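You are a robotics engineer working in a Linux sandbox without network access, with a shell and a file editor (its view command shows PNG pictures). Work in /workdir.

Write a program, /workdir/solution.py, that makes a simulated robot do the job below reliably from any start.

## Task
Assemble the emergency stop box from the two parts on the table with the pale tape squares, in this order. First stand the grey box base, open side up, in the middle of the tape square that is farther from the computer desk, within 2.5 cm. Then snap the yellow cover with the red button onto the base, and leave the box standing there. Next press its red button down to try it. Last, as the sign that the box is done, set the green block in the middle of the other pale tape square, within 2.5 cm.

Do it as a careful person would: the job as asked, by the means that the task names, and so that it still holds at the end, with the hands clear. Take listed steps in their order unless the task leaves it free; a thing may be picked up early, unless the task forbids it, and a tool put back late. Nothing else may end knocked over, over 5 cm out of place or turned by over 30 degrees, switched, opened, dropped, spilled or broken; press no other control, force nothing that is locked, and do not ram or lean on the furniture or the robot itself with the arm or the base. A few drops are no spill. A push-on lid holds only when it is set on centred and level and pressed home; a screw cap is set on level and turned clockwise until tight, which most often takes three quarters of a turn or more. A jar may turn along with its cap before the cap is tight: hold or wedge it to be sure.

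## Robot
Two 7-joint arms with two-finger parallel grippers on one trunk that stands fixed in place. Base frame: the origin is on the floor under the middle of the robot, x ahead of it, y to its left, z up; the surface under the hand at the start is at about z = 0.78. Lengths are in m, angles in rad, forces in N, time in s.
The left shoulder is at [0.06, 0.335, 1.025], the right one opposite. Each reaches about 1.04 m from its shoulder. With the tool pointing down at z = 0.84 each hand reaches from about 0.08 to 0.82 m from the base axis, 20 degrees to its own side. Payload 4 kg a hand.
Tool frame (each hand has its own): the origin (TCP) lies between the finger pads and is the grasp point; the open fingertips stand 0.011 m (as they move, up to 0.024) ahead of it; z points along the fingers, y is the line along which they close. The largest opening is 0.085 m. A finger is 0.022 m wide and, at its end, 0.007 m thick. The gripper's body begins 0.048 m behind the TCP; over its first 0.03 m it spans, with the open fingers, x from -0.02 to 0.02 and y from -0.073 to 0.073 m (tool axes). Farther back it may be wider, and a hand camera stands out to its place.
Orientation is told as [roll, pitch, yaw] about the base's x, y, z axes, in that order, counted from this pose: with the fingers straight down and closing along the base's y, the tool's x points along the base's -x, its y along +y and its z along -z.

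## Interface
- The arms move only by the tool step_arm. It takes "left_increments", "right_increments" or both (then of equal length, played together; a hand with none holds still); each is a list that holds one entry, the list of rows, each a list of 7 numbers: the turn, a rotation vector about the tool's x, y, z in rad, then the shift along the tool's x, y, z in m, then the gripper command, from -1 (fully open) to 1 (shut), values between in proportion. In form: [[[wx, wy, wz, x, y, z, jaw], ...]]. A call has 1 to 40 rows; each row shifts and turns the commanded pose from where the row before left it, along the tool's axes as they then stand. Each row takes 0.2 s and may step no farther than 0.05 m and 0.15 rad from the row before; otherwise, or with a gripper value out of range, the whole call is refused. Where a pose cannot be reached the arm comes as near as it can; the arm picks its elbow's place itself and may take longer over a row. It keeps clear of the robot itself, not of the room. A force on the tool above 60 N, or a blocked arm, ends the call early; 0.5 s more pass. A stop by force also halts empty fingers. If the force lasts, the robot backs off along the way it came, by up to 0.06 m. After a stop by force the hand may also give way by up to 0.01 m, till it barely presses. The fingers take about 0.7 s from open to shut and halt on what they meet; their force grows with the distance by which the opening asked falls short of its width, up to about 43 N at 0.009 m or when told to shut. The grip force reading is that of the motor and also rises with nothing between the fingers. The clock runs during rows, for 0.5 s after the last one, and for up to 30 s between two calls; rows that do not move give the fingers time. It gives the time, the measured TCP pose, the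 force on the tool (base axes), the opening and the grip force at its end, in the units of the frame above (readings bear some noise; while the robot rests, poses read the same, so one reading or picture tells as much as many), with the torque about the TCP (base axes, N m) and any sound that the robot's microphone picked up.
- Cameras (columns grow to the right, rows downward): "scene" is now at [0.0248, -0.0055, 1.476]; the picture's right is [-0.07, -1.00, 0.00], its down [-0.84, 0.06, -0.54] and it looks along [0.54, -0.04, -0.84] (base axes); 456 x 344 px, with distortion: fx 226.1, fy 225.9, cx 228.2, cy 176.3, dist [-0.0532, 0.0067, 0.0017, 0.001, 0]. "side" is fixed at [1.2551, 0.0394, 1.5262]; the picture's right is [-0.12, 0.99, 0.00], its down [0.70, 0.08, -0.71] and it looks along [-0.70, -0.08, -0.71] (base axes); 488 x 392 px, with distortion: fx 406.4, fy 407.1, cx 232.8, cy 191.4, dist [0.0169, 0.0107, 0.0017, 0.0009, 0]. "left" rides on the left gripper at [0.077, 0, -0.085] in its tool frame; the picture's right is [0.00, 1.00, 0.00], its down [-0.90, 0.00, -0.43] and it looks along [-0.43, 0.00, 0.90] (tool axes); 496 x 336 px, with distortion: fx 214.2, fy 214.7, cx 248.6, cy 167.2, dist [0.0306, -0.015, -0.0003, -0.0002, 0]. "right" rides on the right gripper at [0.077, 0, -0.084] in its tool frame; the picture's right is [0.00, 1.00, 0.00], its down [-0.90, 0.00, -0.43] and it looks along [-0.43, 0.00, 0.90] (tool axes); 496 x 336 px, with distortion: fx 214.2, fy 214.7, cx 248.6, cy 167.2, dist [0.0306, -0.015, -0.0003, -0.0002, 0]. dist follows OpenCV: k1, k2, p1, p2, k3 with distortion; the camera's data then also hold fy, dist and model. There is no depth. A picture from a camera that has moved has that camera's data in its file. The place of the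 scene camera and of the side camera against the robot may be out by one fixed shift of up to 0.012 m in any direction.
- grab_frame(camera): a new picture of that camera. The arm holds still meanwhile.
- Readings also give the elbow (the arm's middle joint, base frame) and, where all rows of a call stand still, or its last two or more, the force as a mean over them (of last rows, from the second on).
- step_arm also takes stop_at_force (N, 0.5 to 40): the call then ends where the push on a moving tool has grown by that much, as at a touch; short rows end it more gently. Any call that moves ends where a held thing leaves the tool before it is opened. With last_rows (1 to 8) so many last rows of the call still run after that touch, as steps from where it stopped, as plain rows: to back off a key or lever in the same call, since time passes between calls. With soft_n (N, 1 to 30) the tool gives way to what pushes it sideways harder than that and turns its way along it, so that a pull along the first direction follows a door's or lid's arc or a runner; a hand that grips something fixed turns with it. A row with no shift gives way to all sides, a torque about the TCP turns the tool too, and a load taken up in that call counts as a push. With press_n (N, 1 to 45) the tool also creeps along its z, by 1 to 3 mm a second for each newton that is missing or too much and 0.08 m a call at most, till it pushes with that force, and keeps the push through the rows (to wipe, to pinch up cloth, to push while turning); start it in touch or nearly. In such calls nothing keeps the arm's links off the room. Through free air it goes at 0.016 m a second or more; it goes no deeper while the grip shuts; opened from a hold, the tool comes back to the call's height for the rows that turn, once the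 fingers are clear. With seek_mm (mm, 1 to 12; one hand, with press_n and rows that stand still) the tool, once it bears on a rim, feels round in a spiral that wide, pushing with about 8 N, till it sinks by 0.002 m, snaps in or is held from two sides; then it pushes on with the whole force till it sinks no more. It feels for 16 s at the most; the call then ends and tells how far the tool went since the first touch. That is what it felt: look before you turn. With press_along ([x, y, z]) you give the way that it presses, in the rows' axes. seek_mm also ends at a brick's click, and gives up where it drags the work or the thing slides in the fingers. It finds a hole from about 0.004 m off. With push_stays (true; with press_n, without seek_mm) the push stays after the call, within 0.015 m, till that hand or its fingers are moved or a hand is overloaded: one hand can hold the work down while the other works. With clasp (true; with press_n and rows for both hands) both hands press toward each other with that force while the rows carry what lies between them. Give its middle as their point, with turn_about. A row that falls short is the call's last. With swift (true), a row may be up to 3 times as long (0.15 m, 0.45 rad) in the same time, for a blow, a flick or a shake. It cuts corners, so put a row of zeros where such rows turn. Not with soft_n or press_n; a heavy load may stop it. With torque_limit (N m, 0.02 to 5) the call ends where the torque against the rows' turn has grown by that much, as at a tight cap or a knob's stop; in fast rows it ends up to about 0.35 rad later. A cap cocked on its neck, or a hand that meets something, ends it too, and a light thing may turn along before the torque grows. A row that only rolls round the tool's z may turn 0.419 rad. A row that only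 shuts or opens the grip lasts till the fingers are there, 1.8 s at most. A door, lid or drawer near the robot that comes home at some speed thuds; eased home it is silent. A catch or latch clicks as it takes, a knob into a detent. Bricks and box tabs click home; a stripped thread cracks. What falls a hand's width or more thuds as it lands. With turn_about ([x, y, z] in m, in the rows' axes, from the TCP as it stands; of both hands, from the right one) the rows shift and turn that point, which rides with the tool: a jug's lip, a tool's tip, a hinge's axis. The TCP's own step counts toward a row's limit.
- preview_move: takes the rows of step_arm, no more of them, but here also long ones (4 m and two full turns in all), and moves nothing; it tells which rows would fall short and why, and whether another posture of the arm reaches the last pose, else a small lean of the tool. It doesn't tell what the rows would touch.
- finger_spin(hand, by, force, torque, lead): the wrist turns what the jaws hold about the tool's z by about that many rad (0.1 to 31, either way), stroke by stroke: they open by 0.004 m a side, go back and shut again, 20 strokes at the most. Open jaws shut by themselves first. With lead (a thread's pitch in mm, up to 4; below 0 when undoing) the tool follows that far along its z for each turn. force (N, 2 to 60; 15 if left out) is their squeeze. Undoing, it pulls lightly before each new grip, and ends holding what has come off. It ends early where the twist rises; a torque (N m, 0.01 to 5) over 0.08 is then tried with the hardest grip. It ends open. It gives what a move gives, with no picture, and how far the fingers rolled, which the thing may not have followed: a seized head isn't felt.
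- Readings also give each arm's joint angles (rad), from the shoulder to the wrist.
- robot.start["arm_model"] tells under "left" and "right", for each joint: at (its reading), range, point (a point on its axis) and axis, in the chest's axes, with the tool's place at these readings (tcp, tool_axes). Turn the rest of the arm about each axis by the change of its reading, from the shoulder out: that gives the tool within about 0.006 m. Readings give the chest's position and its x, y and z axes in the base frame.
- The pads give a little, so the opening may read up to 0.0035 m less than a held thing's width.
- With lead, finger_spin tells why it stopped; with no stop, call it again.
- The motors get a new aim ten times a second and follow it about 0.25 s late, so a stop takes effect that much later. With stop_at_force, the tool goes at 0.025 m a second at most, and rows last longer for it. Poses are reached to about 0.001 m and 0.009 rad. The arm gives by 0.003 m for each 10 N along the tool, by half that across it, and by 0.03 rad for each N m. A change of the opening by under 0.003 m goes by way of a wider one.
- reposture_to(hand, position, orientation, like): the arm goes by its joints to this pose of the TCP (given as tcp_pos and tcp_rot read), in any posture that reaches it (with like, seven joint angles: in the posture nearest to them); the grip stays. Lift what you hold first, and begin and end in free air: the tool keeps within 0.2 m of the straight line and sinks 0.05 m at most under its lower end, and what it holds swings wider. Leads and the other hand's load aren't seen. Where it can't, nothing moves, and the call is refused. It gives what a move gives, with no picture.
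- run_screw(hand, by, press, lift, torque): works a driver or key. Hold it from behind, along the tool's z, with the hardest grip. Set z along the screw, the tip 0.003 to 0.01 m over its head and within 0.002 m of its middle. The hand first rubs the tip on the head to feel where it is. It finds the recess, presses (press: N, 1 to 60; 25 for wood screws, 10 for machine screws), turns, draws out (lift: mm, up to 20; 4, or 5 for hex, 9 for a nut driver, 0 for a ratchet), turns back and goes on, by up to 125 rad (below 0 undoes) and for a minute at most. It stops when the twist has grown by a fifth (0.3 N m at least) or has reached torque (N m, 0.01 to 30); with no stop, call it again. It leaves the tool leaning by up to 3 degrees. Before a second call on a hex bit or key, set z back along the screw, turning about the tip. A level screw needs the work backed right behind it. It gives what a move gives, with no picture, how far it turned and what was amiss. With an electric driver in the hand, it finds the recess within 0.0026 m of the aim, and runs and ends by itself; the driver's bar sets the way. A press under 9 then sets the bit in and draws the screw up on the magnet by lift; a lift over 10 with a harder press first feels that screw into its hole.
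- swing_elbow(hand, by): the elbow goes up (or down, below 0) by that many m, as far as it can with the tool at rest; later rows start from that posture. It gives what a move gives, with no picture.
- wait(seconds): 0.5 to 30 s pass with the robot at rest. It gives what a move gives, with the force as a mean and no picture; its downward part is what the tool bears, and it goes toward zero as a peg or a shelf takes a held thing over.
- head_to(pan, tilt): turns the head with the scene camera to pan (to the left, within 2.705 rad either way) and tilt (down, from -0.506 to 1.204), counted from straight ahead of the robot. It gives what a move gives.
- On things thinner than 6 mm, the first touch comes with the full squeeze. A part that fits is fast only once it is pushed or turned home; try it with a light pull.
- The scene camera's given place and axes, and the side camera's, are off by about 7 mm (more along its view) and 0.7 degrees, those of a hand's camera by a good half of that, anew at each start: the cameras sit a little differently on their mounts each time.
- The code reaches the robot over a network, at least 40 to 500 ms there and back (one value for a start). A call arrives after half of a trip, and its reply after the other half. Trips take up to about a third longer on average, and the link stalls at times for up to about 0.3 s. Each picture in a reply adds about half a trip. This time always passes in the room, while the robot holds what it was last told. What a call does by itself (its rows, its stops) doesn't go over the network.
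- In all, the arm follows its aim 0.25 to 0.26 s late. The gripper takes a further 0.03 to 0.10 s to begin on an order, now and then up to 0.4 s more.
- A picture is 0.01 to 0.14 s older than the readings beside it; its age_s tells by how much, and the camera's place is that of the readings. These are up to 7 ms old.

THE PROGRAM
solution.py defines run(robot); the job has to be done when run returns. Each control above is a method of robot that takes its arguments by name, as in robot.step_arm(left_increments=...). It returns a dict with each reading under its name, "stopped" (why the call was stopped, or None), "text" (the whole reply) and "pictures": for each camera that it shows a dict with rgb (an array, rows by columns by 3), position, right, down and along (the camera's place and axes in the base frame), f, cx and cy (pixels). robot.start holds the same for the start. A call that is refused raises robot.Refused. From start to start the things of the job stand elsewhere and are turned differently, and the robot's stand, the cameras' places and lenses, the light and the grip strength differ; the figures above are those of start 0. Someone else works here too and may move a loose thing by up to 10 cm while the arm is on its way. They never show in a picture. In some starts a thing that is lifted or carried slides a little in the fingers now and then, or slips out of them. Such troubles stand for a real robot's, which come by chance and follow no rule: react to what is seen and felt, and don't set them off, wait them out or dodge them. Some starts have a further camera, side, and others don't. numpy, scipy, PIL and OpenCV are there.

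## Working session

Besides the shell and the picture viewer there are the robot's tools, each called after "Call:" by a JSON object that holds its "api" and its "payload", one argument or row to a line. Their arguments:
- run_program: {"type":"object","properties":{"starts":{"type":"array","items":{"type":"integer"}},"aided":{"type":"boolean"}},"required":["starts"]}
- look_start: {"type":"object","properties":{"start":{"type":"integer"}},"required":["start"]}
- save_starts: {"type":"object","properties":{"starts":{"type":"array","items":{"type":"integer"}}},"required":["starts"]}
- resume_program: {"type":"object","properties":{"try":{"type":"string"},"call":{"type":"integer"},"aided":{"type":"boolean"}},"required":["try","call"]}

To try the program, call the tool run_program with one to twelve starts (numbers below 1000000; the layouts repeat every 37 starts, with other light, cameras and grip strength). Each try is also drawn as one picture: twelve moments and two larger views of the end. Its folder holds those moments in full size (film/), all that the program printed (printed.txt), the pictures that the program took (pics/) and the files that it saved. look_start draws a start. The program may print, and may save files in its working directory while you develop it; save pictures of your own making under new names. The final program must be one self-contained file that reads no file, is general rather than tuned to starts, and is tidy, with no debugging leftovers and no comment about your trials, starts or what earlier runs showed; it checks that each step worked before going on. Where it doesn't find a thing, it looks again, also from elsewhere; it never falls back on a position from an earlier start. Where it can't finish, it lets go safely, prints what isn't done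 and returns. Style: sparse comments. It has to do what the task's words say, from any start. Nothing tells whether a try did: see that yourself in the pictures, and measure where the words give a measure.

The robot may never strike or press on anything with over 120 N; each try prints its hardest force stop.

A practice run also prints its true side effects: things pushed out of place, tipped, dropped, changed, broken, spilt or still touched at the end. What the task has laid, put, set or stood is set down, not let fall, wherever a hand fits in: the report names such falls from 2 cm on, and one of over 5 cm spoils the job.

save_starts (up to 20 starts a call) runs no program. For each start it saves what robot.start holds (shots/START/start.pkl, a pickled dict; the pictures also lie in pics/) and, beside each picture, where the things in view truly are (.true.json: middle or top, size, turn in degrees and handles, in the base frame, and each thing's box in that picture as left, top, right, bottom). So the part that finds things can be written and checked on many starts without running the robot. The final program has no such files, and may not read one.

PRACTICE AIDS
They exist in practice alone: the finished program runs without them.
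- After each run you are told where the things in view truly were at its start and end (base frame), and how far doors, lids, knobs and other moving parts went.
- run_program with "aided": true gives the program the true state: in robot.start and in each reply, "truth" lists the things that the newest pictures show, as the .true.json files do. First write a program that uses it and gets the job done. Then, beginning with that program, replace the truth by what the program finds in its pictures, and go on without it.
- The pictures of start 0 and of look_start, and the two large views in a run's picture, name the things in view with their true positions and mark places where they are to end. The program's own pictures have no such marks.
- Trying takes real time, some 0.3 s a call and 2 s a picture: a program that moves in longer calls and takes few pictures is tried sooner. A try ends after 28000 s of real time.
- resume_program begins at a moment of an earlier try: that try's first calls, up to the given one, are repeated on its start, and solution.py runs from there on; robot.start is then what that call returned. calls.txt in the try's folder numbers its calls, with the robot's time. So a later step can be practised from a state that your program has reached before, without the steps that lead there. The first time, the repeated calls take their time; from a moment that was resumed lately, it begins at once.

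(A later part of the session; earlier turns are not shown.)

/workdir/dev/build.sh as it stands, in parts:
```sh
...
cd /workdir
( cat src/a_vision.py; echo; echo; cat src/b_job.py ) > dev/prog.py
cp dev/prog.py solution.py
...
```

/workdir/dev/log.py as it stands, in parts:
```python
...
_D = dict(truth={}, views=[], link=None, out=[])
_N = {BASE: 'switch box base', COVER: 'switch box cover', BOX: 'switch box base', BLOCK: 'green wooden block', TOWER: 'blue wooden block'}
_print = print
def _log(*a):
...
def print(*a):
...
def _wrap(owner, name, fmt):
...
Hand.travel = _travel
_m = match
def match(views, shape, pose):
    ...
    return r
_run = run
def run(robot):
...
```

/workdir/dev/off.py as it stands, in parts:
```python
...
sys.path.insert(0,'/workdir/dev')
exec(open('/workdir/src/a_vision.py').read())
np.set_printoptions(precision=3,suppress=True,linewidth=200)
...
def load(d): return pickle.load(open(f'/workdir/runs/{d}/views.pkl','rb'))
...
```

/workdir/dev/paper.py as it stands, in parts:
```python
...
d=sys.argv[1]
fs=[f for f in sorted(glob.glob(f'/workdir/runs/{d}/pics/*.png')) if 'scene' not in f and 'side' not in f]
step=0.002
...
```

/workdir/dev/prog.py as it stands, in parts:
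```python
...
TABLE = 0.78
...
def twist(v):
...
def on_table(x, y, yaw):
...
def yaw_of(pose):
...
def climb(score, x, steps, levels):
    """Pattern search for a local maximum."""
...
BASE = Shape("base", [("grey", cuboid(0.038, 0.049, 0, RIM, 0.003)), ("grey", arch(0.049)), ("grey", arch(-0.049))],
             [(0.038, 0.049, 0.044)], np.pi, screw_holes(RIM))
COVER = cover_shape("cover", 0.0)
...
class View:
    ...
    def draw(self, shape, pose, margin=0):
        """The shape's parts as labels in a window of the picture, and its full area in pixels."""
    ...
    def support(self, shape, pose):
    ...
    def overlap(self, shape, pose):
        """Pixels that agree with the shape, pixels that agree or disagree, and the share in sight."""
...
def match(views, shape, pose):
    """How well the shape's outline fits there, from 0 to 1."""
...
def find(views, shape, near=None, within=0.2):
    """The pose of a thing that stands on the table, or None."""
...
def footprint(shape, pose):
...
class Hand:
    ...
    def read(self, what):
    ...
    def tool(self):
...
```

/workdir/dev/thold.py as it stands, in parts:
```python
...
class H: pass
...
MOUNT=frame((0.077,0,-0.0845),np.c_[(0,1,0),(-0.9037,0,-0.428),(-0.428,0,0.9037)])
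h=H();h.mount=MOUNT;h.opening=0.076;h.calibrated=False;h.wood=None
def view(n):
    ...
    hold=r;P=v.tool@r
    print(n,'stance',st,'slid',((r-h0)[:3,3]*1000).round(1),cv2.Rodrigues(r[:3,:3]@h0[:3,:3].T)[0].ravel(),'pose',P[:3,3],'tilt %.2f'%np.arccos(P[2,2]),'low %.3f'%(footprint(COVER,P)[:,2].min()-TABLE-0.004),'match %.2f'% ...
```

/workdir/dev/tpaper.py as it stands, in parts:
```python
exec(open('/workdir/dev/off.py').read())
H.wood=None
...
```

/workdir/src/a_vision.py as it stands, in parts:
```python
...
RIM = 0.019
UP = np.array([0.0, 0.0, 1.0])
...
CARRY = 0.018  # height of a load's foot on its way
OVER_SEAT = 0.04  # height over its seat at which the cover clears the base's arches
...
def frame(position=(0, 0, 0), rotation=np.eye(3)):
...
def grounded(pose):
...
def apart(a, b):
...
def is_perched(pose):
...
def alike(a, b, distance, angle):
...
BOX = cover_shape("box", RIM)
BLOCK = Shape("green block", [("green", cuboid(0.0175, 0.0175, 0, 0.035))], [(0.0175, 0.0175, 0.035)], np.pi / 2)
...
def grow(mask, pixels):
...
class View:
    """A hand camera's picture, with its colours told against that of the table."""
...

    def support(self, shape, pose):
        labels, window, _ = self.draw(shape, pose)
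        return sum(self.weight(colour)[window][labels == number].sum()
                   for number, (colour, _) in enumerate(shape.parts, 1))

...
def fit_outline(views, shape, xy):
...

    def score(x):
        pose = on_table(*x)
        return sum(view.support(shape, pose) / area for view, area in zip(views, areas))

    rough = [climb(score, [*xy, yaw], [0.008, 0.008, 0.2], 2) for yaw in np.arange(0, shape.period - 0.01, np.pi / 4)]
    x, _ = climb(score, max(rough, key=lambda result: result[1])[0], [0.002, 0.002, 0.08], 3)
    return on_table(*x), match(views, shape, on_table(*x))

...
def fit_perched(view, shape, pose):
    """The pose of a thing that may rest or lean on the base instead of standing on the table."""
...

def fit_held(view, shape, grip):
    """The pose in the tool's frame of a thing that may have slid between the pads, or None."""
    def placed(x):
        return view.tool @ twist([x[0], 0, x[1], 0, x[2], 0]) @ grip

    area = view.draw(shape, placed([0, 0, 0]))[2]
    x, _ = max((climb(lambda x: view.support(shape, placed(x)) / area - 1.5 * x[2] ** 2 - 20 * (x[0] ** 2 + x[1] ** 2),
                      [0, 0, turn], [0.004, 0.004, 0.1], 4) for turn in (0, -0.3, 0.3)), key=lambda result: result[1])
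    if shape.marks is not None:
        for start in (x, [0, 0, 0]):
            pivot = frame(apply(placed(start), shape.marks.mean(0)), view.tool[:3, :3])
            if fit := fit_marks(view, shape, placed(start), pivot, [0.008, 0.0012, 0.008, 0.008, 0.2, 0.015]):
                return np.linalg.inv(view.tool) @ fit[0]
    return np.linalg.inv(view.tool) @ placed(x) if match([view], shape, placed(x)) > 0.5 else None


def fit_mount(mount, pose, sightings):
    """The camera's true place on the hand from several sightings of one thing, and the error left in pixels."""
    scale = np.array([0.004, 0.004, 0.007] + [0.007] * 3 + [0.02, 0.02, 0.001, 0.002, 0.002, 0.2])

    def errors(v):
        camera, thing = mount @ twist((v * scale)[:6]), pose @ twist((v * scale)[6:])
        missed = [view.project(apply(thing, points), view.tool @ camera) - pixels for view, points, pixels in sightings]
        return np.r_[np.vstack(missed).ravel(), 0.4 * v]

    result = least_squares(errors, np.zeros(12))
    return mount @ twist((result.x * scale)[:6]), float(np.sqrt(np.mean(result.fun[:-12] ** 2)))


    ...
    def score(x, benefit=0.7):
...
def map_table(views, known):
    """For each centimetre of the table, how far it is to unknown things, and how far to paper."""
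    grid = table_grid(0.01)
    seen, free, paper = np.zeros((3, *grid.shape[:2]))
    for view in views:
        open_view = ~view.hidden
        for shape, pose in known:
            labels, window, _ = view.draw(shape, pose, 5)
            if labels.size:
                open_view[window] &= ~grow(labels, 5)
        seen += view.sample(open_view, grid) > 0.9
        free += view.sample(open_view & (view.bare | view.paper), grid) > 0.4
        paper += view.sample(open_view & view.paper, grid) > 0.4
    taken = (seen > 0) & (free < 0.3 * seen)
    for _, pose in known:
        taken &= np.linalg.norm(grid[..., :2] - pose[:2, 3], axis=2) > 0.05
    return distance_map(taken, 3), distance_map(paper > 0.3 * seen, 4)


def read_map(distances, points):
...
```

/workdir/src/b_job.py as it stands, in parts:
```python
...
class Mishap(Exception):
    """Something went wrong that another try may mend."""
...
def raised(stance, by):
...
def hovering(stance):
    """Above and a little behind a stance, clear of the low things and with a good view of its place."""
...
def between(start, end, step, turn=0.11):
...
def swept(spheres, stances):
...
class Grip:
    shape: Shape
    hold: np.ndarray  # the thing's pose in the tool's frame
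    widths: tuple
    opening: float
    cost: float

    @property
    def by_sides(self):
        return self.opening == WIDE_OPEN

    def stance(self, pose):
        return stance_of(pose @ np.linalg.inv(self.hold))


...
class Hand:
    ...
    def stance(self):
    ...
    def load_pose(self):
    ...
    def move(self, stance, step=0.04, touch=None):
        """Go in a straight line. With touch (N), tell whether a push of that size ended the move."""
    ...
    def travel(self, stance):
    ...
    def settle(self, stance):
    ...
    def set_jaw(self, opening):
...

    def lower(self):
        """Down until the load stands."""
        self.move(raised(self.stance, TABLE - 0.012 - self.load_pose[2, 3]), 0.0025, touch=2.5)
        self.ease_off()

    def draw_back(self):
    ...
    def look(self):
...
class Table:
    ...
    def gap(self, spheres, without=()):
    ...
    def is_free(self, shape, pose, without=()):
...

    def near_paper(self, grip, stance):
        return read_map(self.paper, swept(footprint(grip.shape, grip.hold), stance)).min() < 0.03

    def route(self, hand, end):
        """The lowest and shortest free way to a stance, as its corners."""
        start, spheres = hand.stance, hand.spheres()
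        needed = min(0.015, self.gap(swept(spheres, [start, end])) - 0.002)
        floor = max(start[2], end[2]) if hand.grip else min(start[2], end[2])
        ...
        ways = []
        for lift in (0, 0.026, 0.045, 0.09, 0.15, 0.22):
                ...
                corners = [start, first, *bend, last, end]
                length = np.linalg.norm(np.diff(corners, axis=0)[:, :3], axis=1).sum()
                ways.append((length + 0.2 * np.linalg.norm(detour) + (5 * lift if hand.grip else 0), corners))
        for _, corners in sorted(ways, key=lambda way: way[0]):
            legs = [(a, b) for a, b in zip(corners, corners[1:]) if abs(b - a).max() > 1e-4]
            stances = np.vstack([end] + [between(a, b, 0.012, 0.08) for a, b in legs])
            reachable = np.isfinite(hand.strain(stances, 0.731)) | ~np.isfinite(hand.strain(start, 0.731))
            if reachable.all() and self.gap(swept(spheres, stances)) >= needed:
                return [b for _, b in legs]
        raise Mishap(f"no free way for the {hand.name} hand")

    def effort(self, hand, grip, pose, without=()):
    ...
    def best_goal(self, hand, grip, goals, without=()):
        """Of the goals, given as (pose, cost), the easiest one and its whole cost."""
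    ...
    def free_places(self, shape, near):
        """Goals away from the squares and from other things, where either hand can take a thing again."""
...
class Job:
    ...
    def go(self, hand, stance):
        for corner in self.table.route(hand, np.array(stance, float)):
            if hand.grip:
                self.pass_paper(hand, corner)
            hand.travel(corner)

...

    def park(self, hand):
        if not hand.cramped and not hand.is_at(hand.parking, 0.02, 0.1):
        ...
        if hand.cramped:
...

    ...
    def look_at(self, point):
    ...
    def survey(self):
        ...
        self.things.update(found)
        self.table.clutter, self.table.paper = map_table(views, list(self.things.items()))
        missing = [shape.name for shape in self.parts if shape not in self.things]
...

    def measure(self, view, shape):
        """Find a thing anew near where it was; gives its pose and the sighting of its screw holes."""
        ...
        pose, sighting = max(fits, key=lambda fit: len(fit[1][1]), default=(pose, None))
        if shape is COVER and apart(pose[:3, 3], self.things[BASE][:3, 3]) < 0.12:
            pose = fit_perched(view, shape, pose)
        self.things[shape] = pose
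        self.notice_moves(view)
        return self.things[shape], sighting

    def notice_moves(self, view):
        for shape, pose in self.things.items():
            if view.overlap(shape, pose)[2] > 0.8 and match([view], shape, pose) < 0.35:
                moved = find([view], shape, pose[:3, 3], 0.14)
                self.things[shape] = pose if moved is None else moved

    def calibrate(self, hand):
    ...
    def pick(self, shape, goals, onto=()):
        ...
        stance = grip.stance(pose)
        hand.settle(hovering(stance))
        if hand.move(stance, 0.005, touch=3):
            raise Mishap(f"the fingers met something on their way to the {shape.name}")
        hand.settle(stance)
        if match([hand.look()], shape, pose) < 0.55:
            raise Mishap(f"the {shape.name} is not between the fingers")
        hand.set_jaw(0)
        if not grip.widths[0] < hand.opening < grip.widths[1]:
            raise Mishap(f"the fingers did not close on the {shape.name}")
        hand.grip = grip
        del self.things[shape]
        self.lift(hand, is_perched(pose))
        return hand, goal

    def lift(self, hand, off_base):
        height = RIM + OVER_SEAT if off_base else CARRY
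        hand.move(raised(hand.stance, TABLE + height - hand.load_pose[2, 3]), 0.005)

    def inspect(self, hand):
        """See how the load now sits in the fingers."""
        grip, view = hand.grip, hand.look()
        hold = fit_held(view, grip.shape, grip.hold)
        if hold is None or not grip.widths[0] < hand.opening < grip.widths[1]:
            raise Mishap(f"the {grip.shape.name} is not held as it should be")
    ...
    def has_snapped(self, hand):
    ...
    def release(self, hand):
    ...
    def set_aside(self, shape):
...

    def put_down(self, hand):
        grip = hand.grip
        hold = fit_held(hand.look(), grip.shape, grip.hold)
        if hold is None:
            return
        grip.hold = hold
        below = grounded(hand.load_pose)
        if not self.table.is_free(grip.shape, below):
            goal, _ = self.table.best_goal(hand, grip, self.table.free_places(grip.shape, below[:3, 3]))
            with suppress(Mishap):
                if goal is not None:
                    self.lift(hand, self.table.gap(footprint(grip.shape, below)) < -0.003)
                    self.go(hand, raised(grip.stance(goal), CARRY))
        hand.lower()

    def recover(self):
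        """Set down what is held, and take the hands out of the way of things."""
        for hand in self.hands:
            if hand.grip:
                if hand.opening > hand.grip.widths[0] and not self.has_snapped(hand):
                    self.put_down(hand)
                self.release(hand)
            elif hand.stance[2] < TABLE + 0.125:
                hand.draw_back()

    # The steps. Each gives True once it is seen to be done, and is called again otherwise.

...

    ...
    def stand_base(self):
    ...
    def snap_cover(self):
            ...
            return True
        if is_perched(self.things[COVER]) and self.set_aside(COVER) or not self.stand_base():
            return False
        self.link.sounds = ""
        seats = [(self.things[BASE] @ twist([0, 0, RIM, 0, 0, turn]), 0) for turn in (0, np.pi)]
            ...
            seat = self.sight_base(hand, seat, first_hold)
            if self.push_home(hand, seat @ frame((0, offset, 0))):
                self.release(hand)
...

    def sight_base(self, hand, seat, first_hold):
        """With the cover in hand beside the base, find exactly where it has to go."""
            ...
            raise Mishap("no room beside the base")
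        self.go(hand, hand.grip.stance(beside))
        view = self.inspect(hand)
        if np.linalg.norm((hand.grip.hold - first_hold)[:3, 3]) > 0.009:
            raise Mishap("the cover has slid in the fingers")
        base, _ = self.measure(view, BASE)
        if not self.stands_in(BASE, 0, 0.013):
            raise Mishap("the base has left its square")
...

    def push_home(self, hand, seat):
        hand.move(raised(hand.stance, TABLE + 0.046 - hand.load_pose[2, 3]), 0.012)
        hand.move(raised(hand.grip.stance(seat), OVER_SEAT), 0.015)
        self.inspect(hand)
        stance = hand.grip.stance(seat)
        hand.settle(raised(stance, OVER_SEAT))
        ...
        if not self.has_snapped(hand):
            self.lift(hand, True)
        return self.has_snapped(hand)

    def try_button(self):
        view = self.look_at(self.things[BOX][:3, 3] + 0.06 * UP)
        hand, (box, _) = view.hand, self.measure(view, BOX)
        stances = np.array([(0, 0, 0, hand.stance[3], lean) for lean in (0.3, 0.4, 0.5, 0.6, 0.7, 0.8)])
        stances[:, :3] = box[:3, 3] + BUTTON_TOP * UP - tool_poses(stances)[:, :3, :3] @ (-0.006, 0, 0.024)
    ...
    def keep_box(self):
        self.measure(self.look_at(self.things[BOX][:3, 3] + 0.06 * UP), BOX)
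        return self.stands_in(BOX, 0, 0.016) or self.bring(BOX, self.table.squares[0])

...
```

View /workdir/dev/m1.png

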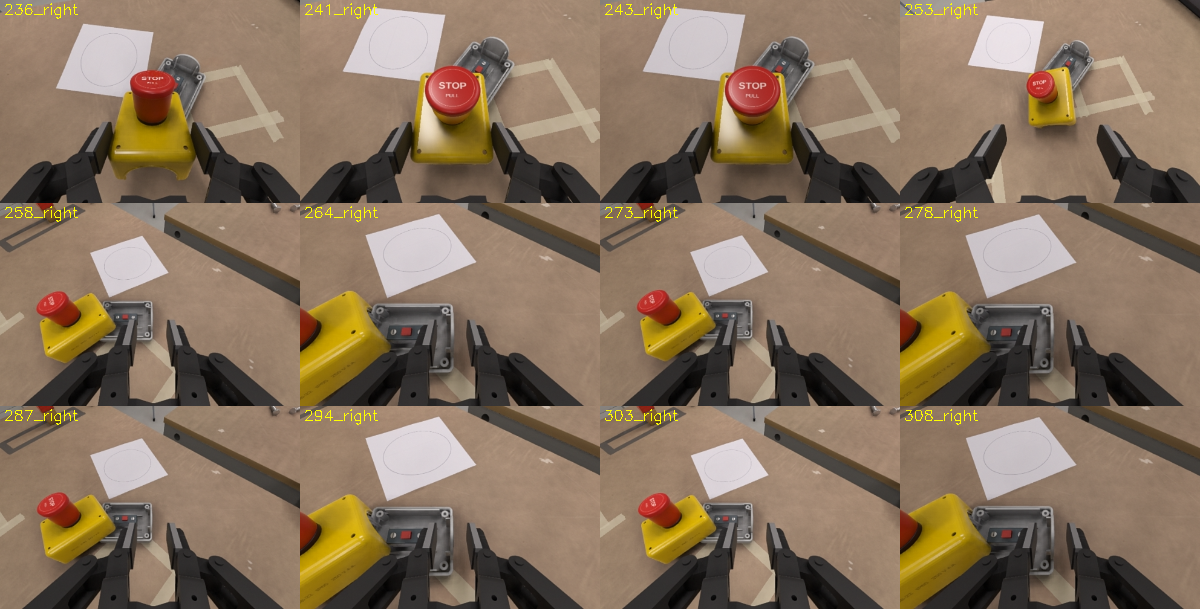

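```bash
cd /workdir && for d in runs/0{19,20,21,22,23,24}_start*; do m=$(grep -h "Trying" $d/printed.txt | sed 's/.*Trying again: //' | cut -c1-48 | uniq -c | tr -s ' ' | tr '\n' ';'); [ -n "$m" ] && echo "$(basename $d) $m"; done; echo; grep -H "fit_held" runs/*/log.txt | python3 -c "
import sys,re
for l in sys.stdin:
    m=re.search(r'slid \[([^\]]*)\] \[([^\]]*)\]',l)
    if not m:
        print(l.strip()[:120]);continue
    v=[float(x) for x in m[1].split()];r=[float(x) for x in m[2].split()]
    if sum(x*x for x in v)>64 or abs(r[1])>0.12: print(l.strip()[5:170])
" | tail -50
```

```text
019_start224  1 the base is not between the fingers;
019_start226  1 the fingers met something on their way to the ba;
019_start227  1 the base is not held as it should be;
019_start230  1 the fingers met something on their way to the ba;
020_start237  1 the base is not held as it should be;
020_start242  1 the cover has slid in the fingers;
020_start243  1 the fingers met something on their way to the ba;
020_start245  1 the cover has slid in the fingers;
021_start255  1 stopped in row 8 (left hand): the held thing lef;
022_start258  1 the cover has slid in the fingers;
022_start370  1 the base is not between the fingers; 1 the cover has slid in the fingers;
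022_start371  1 the base is not between the fingers; 1 the cover has slid in the fingers; 1 the cover is not held as it should be;
022_start376  1 the cover has slid in the fingers;
023_start370  1 the base is not held as it should be;
023_start371  1 the base is not between the fingers; 1 the cover has slid down to the table;
024_start379  1 the cover has slid in the fingers;
024_start380  1 the cover has slid in the fingers; 1 the cover is not held as it should be; 1 the cover has slid down to the table; 1 the cover has slid in the fingers;
024_start382  1 the base is not held as it should be;
024_start387  1 the base is not held as it should be;
024_start388  1 stopped in row 6 (right hand): the held thing le; 1 the cover has slid in the fingers; 11 the base is not between the fingers;
024_start389  1 the base is not held as it should be;

010_start8/log.txt: 222.7 fit_held green block #24 slid [-3.5  0.  -2.2] [-0.   -0.15 -0.  ] (array([-3.9, -1. ,  0.2]), 'tilt', 0, [0.619, 0.148, 0.816]) 0.99
011_start3/log.txt: 233.2 fit_held green block #25 slid [-0.4  0.   4.7] [-0.     0.213 -0.   ] (array([ 2.6, -0.3, -0.1]), 'tilt', 7, [0.67, 0.2, 0.81]) 0.95
011_start35/log.txt: 145.8 fit_held cover #16 slid [-11.1   0.2  17. ] [-0.    -0.011  0.006] (array([-0.3,  0.2, -0.3]), 'tilt', 0, [0.804, -0.206, 0.84]) 0.84
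011_start6/log.txt: 211.3 fit_held green block #24 slid [-6.2  0.  -3.2] [-0.   -0.25 -0.  ] (array([-5. ,  5.1,  0.1]), 'tilt', 0, [0.669, 0.197, 0.814]) 0.96
runs/013_start38/log.txt: 109.5 fit_held base #12 None
013_start39/log.txt: 133.2 fit_held base #14 slid [-17.9   0.4   8.3] [ 0.008 -0.007 -0.011] (array([-0.3, -0.7, -0.5]), 'tilt', 0, [0.82, -0.107, 0.802]) 0.67
013_start39/log.txt: 135.6 fit_held base #15 slid [-17.9   0.4   8.3] [ 0.008 -0.007 -0.011] (array([-0.3, -0.6, -0.4]), 'tilt', 0, [0.82, -0.107, 0.802]) 0.68
runs/013_start41/log.txt: 103.6 fit_held base #12 None
013_start41/log.txt: 187.9 fit_held cover #20 slid [ 3.5 -0.  25.5] [ 0.     0.013 -0.   ] (array([0.8, 4.1, 6.1]), 'tilt', 0, [0.754, 0.05, 0.803]) 0.67
013_start49/log.txt: 105.6 fit_held base #12 slid [-20.  -0.  25.] [0. 0. 0.] (array([  5.5, -11. ,  -3.1]), 'tilt', 0, [0.821, -0.101, 0.802]) 0.57
013_start49/log.txt: 107.7 fit_held base #13 slid [-20.  -0.  27.] [0. 0. 0.] (array([  6.4, -11.6,  -3.1]), 'tilt', 0, [0.821, -0.1, 0.802]) 0.59
013_start51/log.txt: 142.4 fit_held cover #18 slid [ 4.7  0.  22.8] [-0.001  0.004  0.002] (array([ 0.2, -0.2, -0.3]), 'tilt', 0, [0.883, -0.231, 0.803]) 0.8
014_start0/log.txt: 161.9 fit_held cover #17 slid [-29.   -0.   24.5] [0.   0.05 0.  ] (array([ 2.4, -0.6,  5. ]), 'tilt', 2, [0.714, -0.203, 0.824]) 0.87
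014_start0/log.txt: 163.6 fit_held cover #18 slid [-29.   -0.   24.5] [0.   0.05 0.  ] (array([ 2.4, -0.6,  5. ]), 'tilt', 2, [0.714, -0.203, 0.824]) 0.87
runs/014_start10/log.txt: 101.0 fit_held base #12 None
014_start20/log.txt: 273.6 fit_held box #27 slid [-10.    0.2  14.9] [ 0.002 -0.003 -0.015] (array([-0. , -0.7, -0.1]), 'tilt', 0, [0.827, -0.16, 0.802]) 0.81
014_start25/log.txt: 156.4 fit_held cover #16 slid [-10.6  -0.6  13. ] [ 0.012 -0.021 -0.017] (array([ 0.5,  0.3, -0. ]), 'tilt', 0, [0.676, -0.126, 0.803]) 0.87
014_start3/log.txt: 160.5 fit_held cover #17 slid [-7.7  0.2 12.4] [-0.003 -0.011  0.007] (array([-0. ,  0.2,  0.1]), 'tilt', 0, [0.826, -0.112, 0.823]) 0.82
014_start48/log.txt: 221.0 fit_held green block #24 slid [-6.  -0.   7.5] [ 0.    -0.037  0.   ] (array([ 3.6,  2.1, -0.8]), 'tilt', 0, [0.663, 0.243, 0.798]) 0.88
014_start6/log.txt: 146.3 fit_held cover #17 slid [-21.   0.  32.] [0. 0. 0.] (array([-0.5, -2.7, -2.9]), 'tilt', 2, [0.824, -0.115, 0.823]) 0.85
014_start6/log.txt: 147.8 fit_held cover #18 slid [-21.   0.  32.] [0. 0. 0.] (array([-0.5, -2.7, -2.9]), 'tilt', 2, [0.824, -0.115, 0.823]) 0.85
014_start6/log.txt: 276.3 fit_held cover #32 slid [12.1 -0.   0. ] [-0.     0.125  0.   ] (array([ 4.1, -2.3,  1.2]), 'tilt', 15, [0.604, 0.009, 0.827]) 0.8
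014_start8/log.txt: 162.3 fit_held cover #19 slid [-19.5   0.   35.9] [-0.  -0.1 -0. ] (array([ 0.8,  0.8, 11.2]), 'tilt', 11, [0.775, -0.11, 0.813]) 0.61
014_start8/log.txt: 164.1 fit_held cover #20 slid [-19.5   0.   36.4] [-0.  -0.1 -0. ] (array([ 1.1,  0.8, 11.2]), 'tilt', 11, [0.775, -0.11, 0.813]) 0.61
014_start8/log.txt: 239.0 fit_held cover #29 slid [-3.1  0.  -4.2] [-0.   -0.15 -0.  ] (array([-5.4,  0.4, -0. ]), 'tilt', 12, [0.602, -0.003, 0.831]) 0.77
runs/014_start9/log.txt: 173.8 fit_held cover #17 None
runs/014_start9/log.txt: 176.3 fit_held cover #18 None
016_start0/log.txt: 157.7 fit_held cover #17 slid [-29.  -0.  28.] [ 0.    -0.013 -0.   ] (array([-1. ,  0.9,  3.8]), 'tilt', 0, [0.72, -0.207, 0.822]) 0.86
016_start12/log.txt: 169.3 fit_held cover #20 slid [-13.5   0.   29. ] [-0.     0.013  0.   ] (array([-4.9,  7.9, -3.7]), 'tilt', 1, [0.836, -0.114, 0.823]) 0.6
016_start15/log.txt: 110.2 fit_held base #12 slid [ 6.  0. 28.] [0. 0. 0.] (array([-1.2, -0.7, -0.1]), 'tilt', 0, [0.846, -0.05, 0.802]) 0.92
016_start15/log.txt: 184.4 fit_held cover #21 slid [-36.8  -0.   25.1] [ 0.    0.05 -0.  ] (array([ -4.7,  11.8, -14. ]), 'tilt', 15, [0.8, -0.051, 0.812]) 0.69
016_start15/log.txt: 216.4 fit_held cover #25 slid [-4.3  0.  -9.1] [-0.    -0.138  0.   ] (array([-2.2,  4.3, -8.4]), 'tilt', 10, [0.594, -0.004, 0.826]) 0.77
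016_start16/log.txt: 159.3 fit_held cover #17 slid [-25.   0.  34.] [0. 0. 0.] (array([-0.6,  0.8,  6.8]), 'tilt', 0, [0.822, -0.252, 0.803]) 0.84
016_start6/log.txt: 156.4 fit_held cover #17 slid [-21.5   0.   31.3] [-0.    -0.087  0.   ] (array([-2.7, -8.8,  1.7]), 'tilt', 14, [0.824, -0.107, 0.823]) 0.74
016_start7/log.txt: 190.0 fit_held cover #17 slid [-39.   -0.   25.5] [-0.     0.025  0.   ] (array([13.7,  5. , -8.3]), 'tilt', 15, [0.766, -0.032, 0.812]) 0.7
016_start7/log.txt: 227.2 fit_held cover #21 slid [-7.3  0.  -6.6] [ 0.    -0.137 -0.   ] (array([-1.9,  5.1, -6. ]), 'tilt', 11, [0.592, -0.006, 0.824]) 0.78
016_start8/log.txt: 157.1 fit_held cover #17 slid [-26.    0.   29.5] [0. 0. 0.] (array([-3.2, 12.1,  9.9]), 'tilt', 14, [0.748, -0.133, 0.812]) 0.62
runs/016_start9/log.txt: 193.4 fit_held cover #17 None
017_start96/log.txt: 103.3 fit_held base #12 slid [-5.  0. 32.] [0. 0. 0.] (array([  9.9, -15.5, -19.1]), 'tilt', 1, [0.78, -0.089, 0.802]) 0.6
017_start97/log.txt:  98.0 fit_held base #12 slid [-0.5  0.  30. ] [0. 0. 0.] (array([ -0.4, -14.7,  -5.4]), 'tilt', 0, [0.841, -0.145, 0.802]) 0.66
018_start108/log.txt: 159.2 fit_held cover #16 slid [-8.1 -0.1 13. ] [-0.002 -0.042  0.001] (array([-0.5,  0.2, -0.4]), 'tilt', 2, [0.799, -0.282, 0.805]) 0.8
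runs/023_start370/log.txt: 116.8 fit_held base #12 None
023_start371/log.txt: 188.8 fit_held cover #22 slid [-2.  -0.  25.5] [0. 0. 0.] [ 0.688 -0.007  0.778] 0.76
```

```bash
cd /workdir && cat > dev/th2.py <<'EOF'
import sys
sys.argv=['x','024_start388','196_right']
exec(open('/workdir/dev/thold.py').read())
import time
v=view('200_right')
area=v.draw(COVER,v.tool@h0)[2]
def placed(x): return v.tool @ twist([x[0], 0, x[1], 0, x[2], 0]) @ h0
for turn in (0,-0.3,-0.6,-0.9):
  for dz in (0,0.02):
    x,s=climb(lambda x:v.support(COVER,placed(x))/area,[0,dz,turn],[0.004,0.004,0.1],4)
    print(turn,dz,x,round(s,3),round(match([v],COVER,placed(x)),2),'low %.3f'%(footprint(COVER,placed(x))[:,2].min()-TABLE-0.004))
h.opening=0.03
for n in ('258_right','264_right'):
    v=view(n);P=on_table(0.876,-0.09,np.radians(41))
    f=find([v],BASE,P[:3,3],0.14);print(n,None if f is None else (f[:3,3],np.degrees(yaw_of(f)),match([v],BASE,f)),match([v],BASE,P),v.overlap(BASE,P))
im=v.rgb.copy()[...,::-1].astype(np.uint8);o=im.copy();o[v.hidden]=(255,0,255);o[v.masks['grey']&~v.hidden]=(0,255,0)
lab,w,_=v.draw(BASE,P);o[w][lab>0]//=2
cv2.imwrite('/workdir/dev/m2.png',np.hstack([im,o]))
EOF
python3 dev/th2.py
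python3 - <<'EOF'
import glob,cv2,numpy as np
rows=[]
for d in ('024_start382','024_start387','024_start389'):
    fs=[f for f in sorted(glob.glob(f'/workdir/runs/{d}/pics/*.png')) if 'scene' not in f and 'side' not in f][13:19]
    r=[]
    for f in fs:
        i=cv2.resize(cv2.imread(f),(200,136));cv2.putText(i,f.split('/')[-1][:-4],(3,14),0,0.45,(0,255,255),1);r.append(i)
    rows.append(np.hstack(r))
m=cv2.imread('/workdir/dev/m2.png');m=np.pad(m,((0,0),(0,1200-m.shape[1]),(0,0)))
cv2.imwrite('/workdir/dev/m1.png',np.vstack(rows+[m]))
EOF
```

```text
196_right stance [ 0.741 -0.255  0.832 -0.264  0.502] slid [-1.9  1.   2.7] [ 0.    -0.038  0.003] pose [ 0.759 -0.261  0.794] tilt 0.04 low 0.012 match 0.84
0 0 [-0.004  0.024 -0.7  ] 0.49 0.76 low 0.005
0 0.02 [-0.004  0.024 -0.7  ] 0.49 0.76 low 0.005
-0.3 0 [-0.004  0.024 -0.7  ] 0.49 0.76 low 0.005
-0.3 0.02 [-0.004  0.024 -0.7  ] 0.49 0.76 low 0.005
-0.6 0 [-0.004  0.024 -0.7  ] 0.49 0.76 low 0.005
-0.6 0.02 [-0.004  0.024 -0.7  ] 0.49 0.76 low 0.005
-0.9 0 [-0.004  0.024 -0.7  ] 0.49 0.76 low 0.005
-0.9 0.02 [-0.004  0.024 -0.7  ] 0.49 0.76 low 0.005
258_right (array([ 0.879, -0.092,  0.78 ]), np.float64(40.10704565915763), 0.6296554934823092) 0.5775939177101967 (np.int64(2583), np.int64(4472), np.float64(0.6700862629169642))
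264_right None 0.413413988955271 (np.int64(5046), np.int64(10936), np.float64(0.5375856579327994))
```

View /workdir/dev/m1.png

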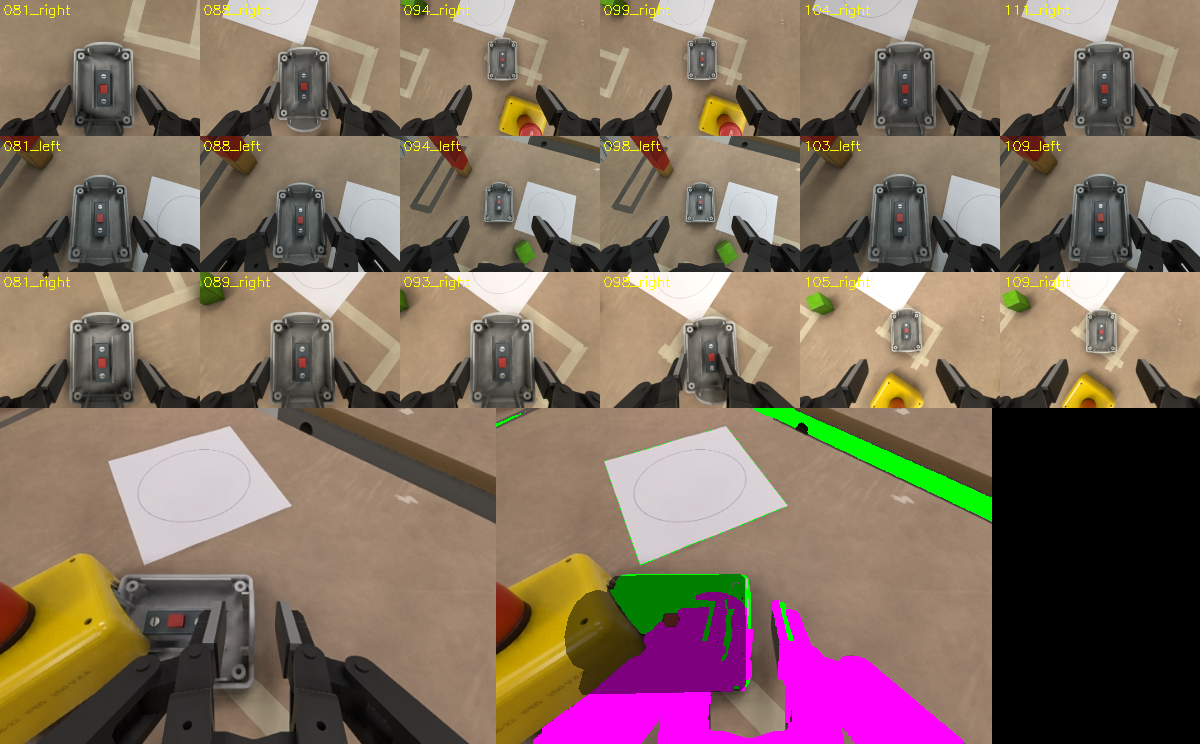

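```bash
cd /workdir && rm -rf src_v4 && cp -r src src_v4 && python3 - <<'EOF'
def rep(s,a,b):
    assert s.count(a)==1,(s.count(a),a)
    return s.replace(a,b)
p='src/a_vision.py';s=open(p).read()
s=rep(s,'''    def support(self, shape, pose):''','''    def covered_by(self, things):
        """The pixels that the gripper and these things take up."""
        covered = self.hidden.copy()
        for shape, pose in things.items():
            labels, window, _ = self.draw(shape, pose, 5)
            if labels.size:
                covered[window] |= grow(labels, 5)
        return covered

    def support(self, shape, pose):''')
s=rep(s,'''        open_view = ~view.hidden
        for shape, pose in known:
            labels, window, _ = view.draw(shape, pose, 5)
            if labels.size:
                open_view[window] &= ~grow(labels, 5)
''','''        open_view = ~view.covered_by(known)
''')
s=rep(s,"    for _, pose in known:\n","    for pose in known.values():\n")
s=rep(s,'''    area = view.draw(shape, placed([0, 0, 0]))[2]
    x, _ = max((climb(lambda x: view.support(shape, placed(x)) / area - 1.5 * x[2] ** 2 - 20 * (x[0] ** 2 + x[1] ** 2),
                      [0, 0, turn], [0.004, 0.004, 0.1], 4) for turn in (0, -0.3, 0.3)), key=lambda result: result[1])
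''','''    def score(x):
        return view.support(shape, placed(x)) / area - min(1.5 * x[2] ** 2, 0.08) - 20 * (x[0] ** 2 + x[1] ** 2)

    area = view.draw(shape, placed([0, 0, 0]))[2]
    starts = ([0, 0, 0], [0, 0, -0.3], [0, 0, 0.3], [0, 0.02, -0.6])
    x, _ = max((climb(score, start, [0.004, 0.004, 0.1], 4) for start in starts), key=lambda result: result[1])
''')
open(p,'w').write(s)

p='src/b_job.py';s=open(p).read()
s=rep(s,"map_table(views, list(self.things.items()))","map_table(views, self.things)")
s=rep(s,'''    opening: float
    cost: float
''','''    opening: float
    cost: float
    refuges: tuple = ()  # goals close by, for when the thing has to be set down in between
''')
s=rep(s,'''    def near_paper(self, grip, stance):
        return read_map(self.paper, swept(footprint(grip.shape, grip.hold), stance)).min() < 0.03
''','''    def paper_stops(self, grip, start, end):
        """A load that slides down would drag paper along: the stances on a straight way at which to check on it."""
        stances = between(start, end, 0.025, 0.3)[:-1]
        distances = read_map(self.paper, swept(footprint(grip.shape, grip.hold), stances))
        return stances[distances.reshape(len(stances), -1).min(axis=1) < 0.03]
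''')
s=rep(s,'''                length = np.linalg.norm(np.diff(corners, axis=0)[:, :3], axis=1).sum()
                ways.append((length + 0.2 * np.linalg.norm(detour) + (5 * lift if hand.grip else 0), corners))
        for _, corners in sorted(ways, key=lambda way: way[0]):
            legs = [(a, b) for a, b in zip(corners, corners[1:]) if abs(b - a).max() > 1e-4]
''','''                legs = [(a, b) for a, b in zip(corners, corners[1:]) if abs(b - a).max() > 1e-4]
                cost = sum(np.linalg.norm((b - a)[:3]) for a, b in legs) + 0.2 * np.linalg.norm(detour)
                if hand.grip:
                    cost += 5 * lift + 0.02 * sum(len(self.paper_stops(hand.grip, *leg)) for leg in legs)
                ways.append((cost, legs))
        for _, legs in sorted(ways, key=lambda way: way[0]):
''')
a=s.index("            if hand.grip:\n                self.pass_paper");b=s.index("    def park(self")
s=s[:a]+'''            for stop in self.table.paper_stops(hand.grip, hand.stance, corner) if hand.grip else ():
                hand.travel(stop)
                self.inspect(hand)
                if hand.clearance < 0.004:
                    raise Mishap(f"the {hand.grip.shape.name} has slid down to the table")
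            hand.travel(corner)

'''+s[b:]
s=rep(s,'''        if shape is COVER and apart(pose[:3, 3], self.things[BASE][:3, 3]) < 0.12:
            pose = fit_perched(view, shape, pose)
        self.things[shape] = pose
        self.notice_moves(view)
        return self.things[shape], sighting
''','''        self.things[shape] = pose
        self.notice_moves(view)
        if shape is COVER and apart(pose[:3, 3], self.things[BASE][:3, 3]) < 0.12:
            self.things[shape] = fit_perched(view, shape, pose)
        return self.things[shape], sighting

    def review(self, shape):
        view = self.look_at(self.things[shape][:3, 3] + 2 * shape.middle * UP)
        return view.hand, self.measure(view, shape)[0]
''')
s=rep(s,'''        hand.settle(hovering(stance))
        if hand.move(stance, 0.005, touch=3):
            raise Mishap(f"the fingers met something on their way to the {shape.name}")
        hand.settle(stance)
        if match([hand.look()], shape, pose) < 0.55:
            raise Mishap(f"the {shape.name} is not between the fingers")
        hand.set_jaw(0)
        if not grip.widths[0] < hand.opening < grip.widths[1]:
            raise Mishap(f"the fingers did not close on the {shape.name}")
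        hand.grip = grip
        del self.things[shape]
        self.lift(hand, is_perched(pose))
        return hand, goal

    def lift(self, hand, off_base):
        height = RIM + OVER_SEAT if off_base else CARRY
        hand.move(raised(hand.stance, TABLE + height - hand.load_pose[2, 3]), 0.005)
''','''        hand.settle(hovering(stance))
        if trouble := self.close_on(hand, grip, stance):
            hand.missed.append(stance)
            raise Mishap(trouble)
        hand.grip = grip
        del self.things[shape]
        hand.lift(RIM + OVER_SEAT if is_perched(pose) else CARRY)
        return hand, goal

    def close_on(self, hand, grip, stance):
        """Go down to a thing and shut the fingers on it; gives what went wrong, or None."""
        shape = grip.shape
        if hand.move(stance, 0.005, touch=3):
            return f"the fingers met something on their way to the {shape.name}"
        hand.settle(stance)
        view = hand.look()
        view.hidden = view.covered_by({other: pose for other, pose in self.things.items() if other is not shape})
        agree, total, _ = view.overlap(shape, self.things[shape])
        if agree <= 0.55 * total:
            return f"the {shape.name} is not between the fingers"
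        hand.set_jaw(0)
        return None if grip.widths[0] < hand.opening < grip.widths[1] else f"the fingers missed the {shape.name}"
''')
s=rep(s,'''    def lower(self):
''','''    def lift(self, height):
        """Level the load and raise its foot at least that far off the table."""
        pose = self.load_pose
        self.move(raised(self.grip.stance(grounded(pose)), max(height, pose[2, 3] - TABLE)), 0.005)

    def lower(self):
''')
a=s.index("    def put_down(self");b=s.index("    # The steps.")
s=s[:a]+'''    def put_down(self, hand):
        grip = hand.grip
        hold = fit_held(hand.look(), grip.shape, grip.hold)
        if hold is not None:
            grip.hold, below = hold, grounded(hand.tool @ hold)
            if not self.table.is_free(grip.shape, below):
                goals = [*grip.refuges, *self.table.free_places(grip.shape, below[:3, 3])]
                goal, _ = self.table.best_goal(hand, grip, goals)
                if goal is not None:
                    with suppress(Mishap):
                        hand.lift(RIM + OVER_SEAT if self.table.gap(footprint(grip.shape, below)) < -0.003 else CARRY)
                        self.go(hand, raised(grip.stance(goal), CARRY))
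        hand.lower()

    def recover(self):
        """Set down what is held, and take the hands out of the way of things."""
        for hand in self.hands:
            if hand.grip:
                if hand.opening > hand.grip.widths[0] and not self.has_snapped(hand):
                    self.put_down(hand)
                self.release(hand)
                self.review(self.parts[0])
            elif hand.stance[2] < TABLE + 0.125:
                hand.draw_back()

'''+s[b:]
s=rep(s,'''        if is_perched(self.things[COVER]) and self.set_aside(COVER) or not self.stand_base():
            return False
''','''        cover = self.things[COVER]
        leaning = is_perched(cover) or self.table.gap(footprint(COVER, cover), (COVER,)) < 0
        if leaning and self.set_aside(COVER) or not self.stand_base():
            return False
''')
s=rep(s,"if self.push_home(hand, seat @ frame((0, offset, 0))):","if self.push_home(hand, seat @ frame((0, offset, 0)), first_hold):")
s=rep(s,'''    def sight_base(self, hand, seat, first_hold):''','''    def inspect_cover(self, hand, first_hold):
        view = self.inspect(hand)
        if not alike(hand.grip.hold, first_hold, 0.009, 0.2):
            raise Mishap("the cover has slid in the fingers")
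        return view

    def sight_base(self, hand, seat, first_hold):''')
s=rep(s,'''        self.go(hand, hand.grip.stance(beside))
        view = self.inspect(hand)
        if np.linalg.norm((hand.grip.hold - first_hold)[:3, 3]) > 0.009:
            raise Mishap("the cover has slid in the fingers")
        base, _ = self.measure(view, BASE)
''','''        self.go(hand, hand.grip.stance(beside))
        hand.grip.refuges = ((grounded(beside), -3),)
        base, _ = self.measure(self.inspect_cover(hand, first_hold), BASE)
''')
s=rep(s,'''    def push_home(self, hand, seat):
        hand.move(raised(hand.stance, TABLE + 0.046 - hand.load_pose[2, 3]), 0.012)
        hand.move(raised(hand.grip.stance(seat), OVER_SEAT), 0.015)
        self.inspect(hand)
''','''    def push_home(self, hand, seat, first_hold):
        hand.move(raised(hand.stance, TABLE + 0.046 - hand.load_pose[2, 3]), 0.012)
        for stop in np.linspace(hand.stance, raised(hand.grip.stance(seat), OVER_SEAT), 4)[2:]:
            hand.move(stop, 0.015)
            self.inspect_cover(hand, first_hold)
''')
s=rep(s,"            self.lift(hand, True)\n","            hand.lift(RIM + OVER_SEAT)\n")
s=rep(s,'''        view = self.look_at(self.things[BOX][:3, 3] + 0.06 * UP)
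        hand, (box, _) = view.hand, self.measure(view, BOX)
''','''        hand, box = self.review(BOX)
''')
s=rep(s,"        self.measure(self.look_at(self.things[BOX][:3, 3] + 0.06 * UP), BOX)\n","        self.review(BOX)\n")
open(p,'w').write(s)
EOF
dev/build.sh; awk 'length>120' solution.py; python3 dev/thold.py 024_start388 196_right 200_right 209_right 213_right 241_right
cat > dev/theld.py <<'EOF'
exec(open('/workdir/dev/off.py').read())
H.wood=None
new=fit_held
src=open('/workdir/src_v4/a_vision.py').read();exec(src[src.index('def fit_held'):src.index('def fit_mount')].replace('fit_held','old'))
SH={s.name:s for s in (BASE,COVER,BOX,BLOCK)}
n=0;rat=[]
for f in sorted(glob.glob('/workdir/runs/0[12]*/views.pkl'))[int(sys.argv[1])::2]:
    vs=pickle.load(open(f,'rb'));hs={}
    for i,v in enumerate(vs):
        first=v['hand'] not in hs
        h=hs.setdefault(v['hand'],H());h.tool=v['tool'];h.mount=v['mount'];h.opening=v['opening'];h.calibrated=v['calibrated']
        if first: View(v['picture'],h)
        if v['held']:
            V=View(v['picture'],h);sh=SH[v['held']];a,b=old(V,sh,v['hold']),new(V,sh,v['hold']);n+=1
            if (a is None)!=(b is None) or a is not None and not alike(a,b,0.002,0.04):
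                D=lambda r: None if r is None else (((r-v['hold'])[:3,3]*1000).round(0).tolist(),round(float(cv2.Rodrigues(r[:3,:3]@v['hold'][:3,:3].T)[0][1,0]),2),round(match([V],sh,V.tool@r),2),'tilt %.2f'%np.arccos(min(1,(V.tool@r)[2,2])))
                t=v['truth'].get({'base':'switch box base','box':'switch box base','cover':'switch box cover','green block':'green wooden block'}[sh.name],{})
                print(f.split('/')[-2],i,sh.name,'open %.3f'%v['opening'],D(a),'->',D(b),'true tilt',t.get('tilt'),flush=True)
print(n)
EOF
(timeout 550 python3 dev/theld.py 0 > dev/o0.txt 2>&1 &) ; timeout 550 python3 dev/theld.py 1 > dev/o1.txt 2>&1; sleep 5; cat dev/o0.txt dev/o1.txt
```

```text
1331 solution.py
196_right stance [ 0.741 -0.255  0.832 -0.264  0.502] slid [-1.9  1.   2.7] [ 0.    -0.038  0.003] pose [ 0.759 -0.261  0.794] tilt 0.04 low 0.012 match 0.84
200_right stance [ 0.811 -0.154  0.877 -0.254  0.543] slid [-31.8   1.   12.9] [-0.001 -0.738  0.003] pose [ 0.81  -0.155  0.816] tilt 0.69 low 0.003 match 0.78
209_right stance [ 0.801 -0.153  0.887 -0.266  0.78 ] slid [-33.1   1.   12. ] [-0.001 -0.763  0.003] pose [ 0.813 -0.157  0.827] tilt 0.48 low 0.024 match 0.78
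213_right stance [ 0.8   -0.127  0.888 -0.267  0.777] slid [-33.1   1.   12. ] [-0.001 -0.763  0.003] pose [ 0.812 -0.131  0.828] tilt 0.49 low 0.024 match 0.78
241_right stance [ 0.793 -0.028  0.851 -0.261  0.787] slid [-17.4   0.9  14.5] [ 0.006 -0.397  0.013] pose [ 0.819 -0.035  0.8  ] tilt 0.11 low 0.014 match 0.72
156
013_start38 31 green block open 0.035 ([-1.0, 0.0, 2.0], 0.0, 0.99, 'tilt 0.00') -> ([1.0, -0.0, 2.0], 0.05, 0.98, 'tilt 0.05') true tilt 1
154
```

```bash
cd /workdir && python3 - <<'EOF'
def rep(s,a,b):
    assert s.count(a)==1,(s.count(a),a)
    return s.replace(a,b)
p='src/b_job.py';s=open(p).read()
s=rep(s,'''        if trouble := self.close_on(hand, grip, stance):
            hand.missed.append(stance)
            raise Mishap(trouble)
''','''        try:
            self.close_on(hand, grip, stance)
        except Mishap:
            hand.missed.append(stance)
            raise
''')
s=rep(s,'''        """Go down to a thing and shut the fingers on it; gives what went wrong, or None."""
''','')
s=rep(s,'''            return f"the fingers met something on their way to the {shape.name}"''','''            raise Mishap(f"the fingers met something on their way to the {shape.name}")''')
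s=rep(s,'''            return f"the {shape.name} is not between the fingers"''','''            raise Mishap(f"the {shape.name} is not between the fingers")''')
s=rep(s,'''        return None if grip.widths[0] < hand.opening < grip.widths[1] else f"the fingers missed the {shape.name}"
''','''        if not grip.widths[0] < hand.opening < grip.widths[1]:
            raise Mishap(f"the fingers did not close on the {shape.name}")
''')
open(p,'w').write(s)
p='dev/log.py';s=open(p).read()
a=s.index('_m = match');b=s.index('_run = run')
s=s[:a]+'''_ov = View.overlap
def _overlap(self, shape, pose):
    r = _ov(self, shape, pose)
    import sys
    if sys._getframe(1).f_code.co_name == 'close_on': _log('preclose', shape.name, f'#{len(_D["views"])-1}', round(r[0] / max(r[1], 1), 2), round(r[2], 2))
    return r
View.overlap = _overlap
_wrap(Hand, 'lift', lambda r, h, z: (z, h.stance))
'''+s[b:]
open(p,'w').write(s)
EOF
cat dev/fault.py dev/mkf.py; cat dev/rs.py
```

```text
# dev only: faults chosen by the layout's start pose hash, see FAULTS
import os
FAULT = None
def _drop(hand, speed=None):
    _log('FAULT drop', hand.name, hand.load_pose[:3, 3])
    hand.link.call('step_arm', **{f'{hand.name}_increments': [[[0, 0, 0, 0, 0, 0, -1.0]] * 4 + [[0, 0, 0, 0, 0, 0, 1.0]] * 5]})
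_fired = []
_ph = Job.push_home
def _push_home(self, hand, seat):
    if FAULT and FAULT[0] == 'cover' and not _fired:
        _fired.append(1)
        _, dx, dy, dz = FAULT
        hand.move(raised(hand.stance, TABLE + 0.046 - hand.load_pose[2, 3]), 0.012)
        hand.move(raised(hand.grip.stance(seat), OVER_SEAT), 0.015)
        hand.move(hand.grip.stance(seat @ frame((dx, dy, dz))), 0.005)
        _drop(hand)
        self.inspect(hand)
    return _ph(self, hand, seat)
Job.push_home = _push_home
_grips = grips
_picked = []
def grips(shape):
    g = _grips(shape)
    if FAULT and FAULT[0] == 'arch' and shape is BASE and BASE not in _picked:
        return [x for x in g if x.opening < 0.05]
    return g
_pick = Job.pick
def _pk(self, shape, goals, onto=()):
    global grips
    if FAULT and FAULT[0] == 'button' and shape is COVER and COVER not in _picked:
        if onto: return None
        keep = grips; grips = lambda s: [x for x in keep(s) if x.opening < 0.08]
        try: r = _pick(self, shape, goals, onto)
        finally: grips = keep
    else:
        r = _pick(self, shape, goals, onto)
    if r:
        _picked.append(shape)
        if FAULT and FAULT[0] == 'drop' and FAULT[1] == shape.name and not _fired:
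            _fired.append(1); r[0].move(r[0].stance + [0.02, 0, 0, 0, 0], 0.015); _drop(r[0])
    return r
Job.pick = _pk
_kb = Job.keep_box
def _keep(self):
    if FAULT and FAULT[0] == 'box' and not _fired:
        _fired.append(1); self.bring(BOX, self.table.squares[0] + [-0.05, 0.03, 0])
    return _kb(self)
Job.keep_box = _keep
_run2 = run
def run(robot):
    global FAULT
    t = {x['name']: x for x in (robot.start['truth']['things'] if isinstance(robot.start['truth'], dict) else robot.start['truth'])}
    names = {'switch box cover': 'cover', 'switch box base': 'base', 'green wooden block': 'block'}
    layout = min(_LAY, key=lambda k: sum(np.abs(np.array(_LAY[k][v][:2]) - t[n]['centre'][:2]).sum() for n, v in names.items() if n in t))
    FAULT = _FAULTS.get(int(layout))
    _log('layout', layout, FAULT); _print('layout', layout, FAULT)
    _run2(robot)
import json,sys
L=json.load(open('/workdir/dev/layouts.json'))
open('/workdir/dev/faults_tab.py','w').write('_LAY = '+repr({k:{n:v[n] for n in ('base','cover','block')} for k,v in L.items()})+'\n_FAULTS = '+sys.argv[1]+'\n')
import sys,glob,re,pickle,json,numpy as np
L=json.load(open('/workdir/dev/layouts.json'))
for d in sorted(glob.glob(f'/workdir/runs/{sys.argv[1]}_start*'),key=lambda d:int(d.split('start')[1])):
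    s=int(d.split('start')[1]);o=L[str(s%37)]
    try: lines=open(d+'/log.txt').read().split('\n')
    except: print(s,'no log');continue
    V=pickle.load(open(d+'/views.pkl','rb'));T=V[-1]['truth'];out=[f'{s}({s%37})']
    if T:
        g=lambda n:np.array(T[n]['centre'])
        out+=['base %.0f'%(1000*np.linalg.norm(g('switch box base')[:2]-o['box_sq'][:2])),'block %.0f'%(1000*np.linalg.norm(g('green wooden block')[:2]-o['block_sq'][:2]))]
    out.append('pics %d'%len(V));print(*out)
    for l in lines:
        m=re.search(r'slid \[([^\]]*)\]',l)
        if ('PRINT' in l and 'is done' not in l) or 'move!' in l or 'travel!' in l or 'reposture' in l or 'perched True' in l or 'FAULT' in l or 'None' in l and ('find ' in l or 'fit_' in l.split('(')[0] or 'plan' in l) and "'tilt', None" not in l or 'push_home False' in l or m and np.linalg.norm(list(map(float,m.group(1).split())))>7 or 'Error' in l:
            print('    ',l[:330 if 'travel!' in l else 170].replace('array',''))
```

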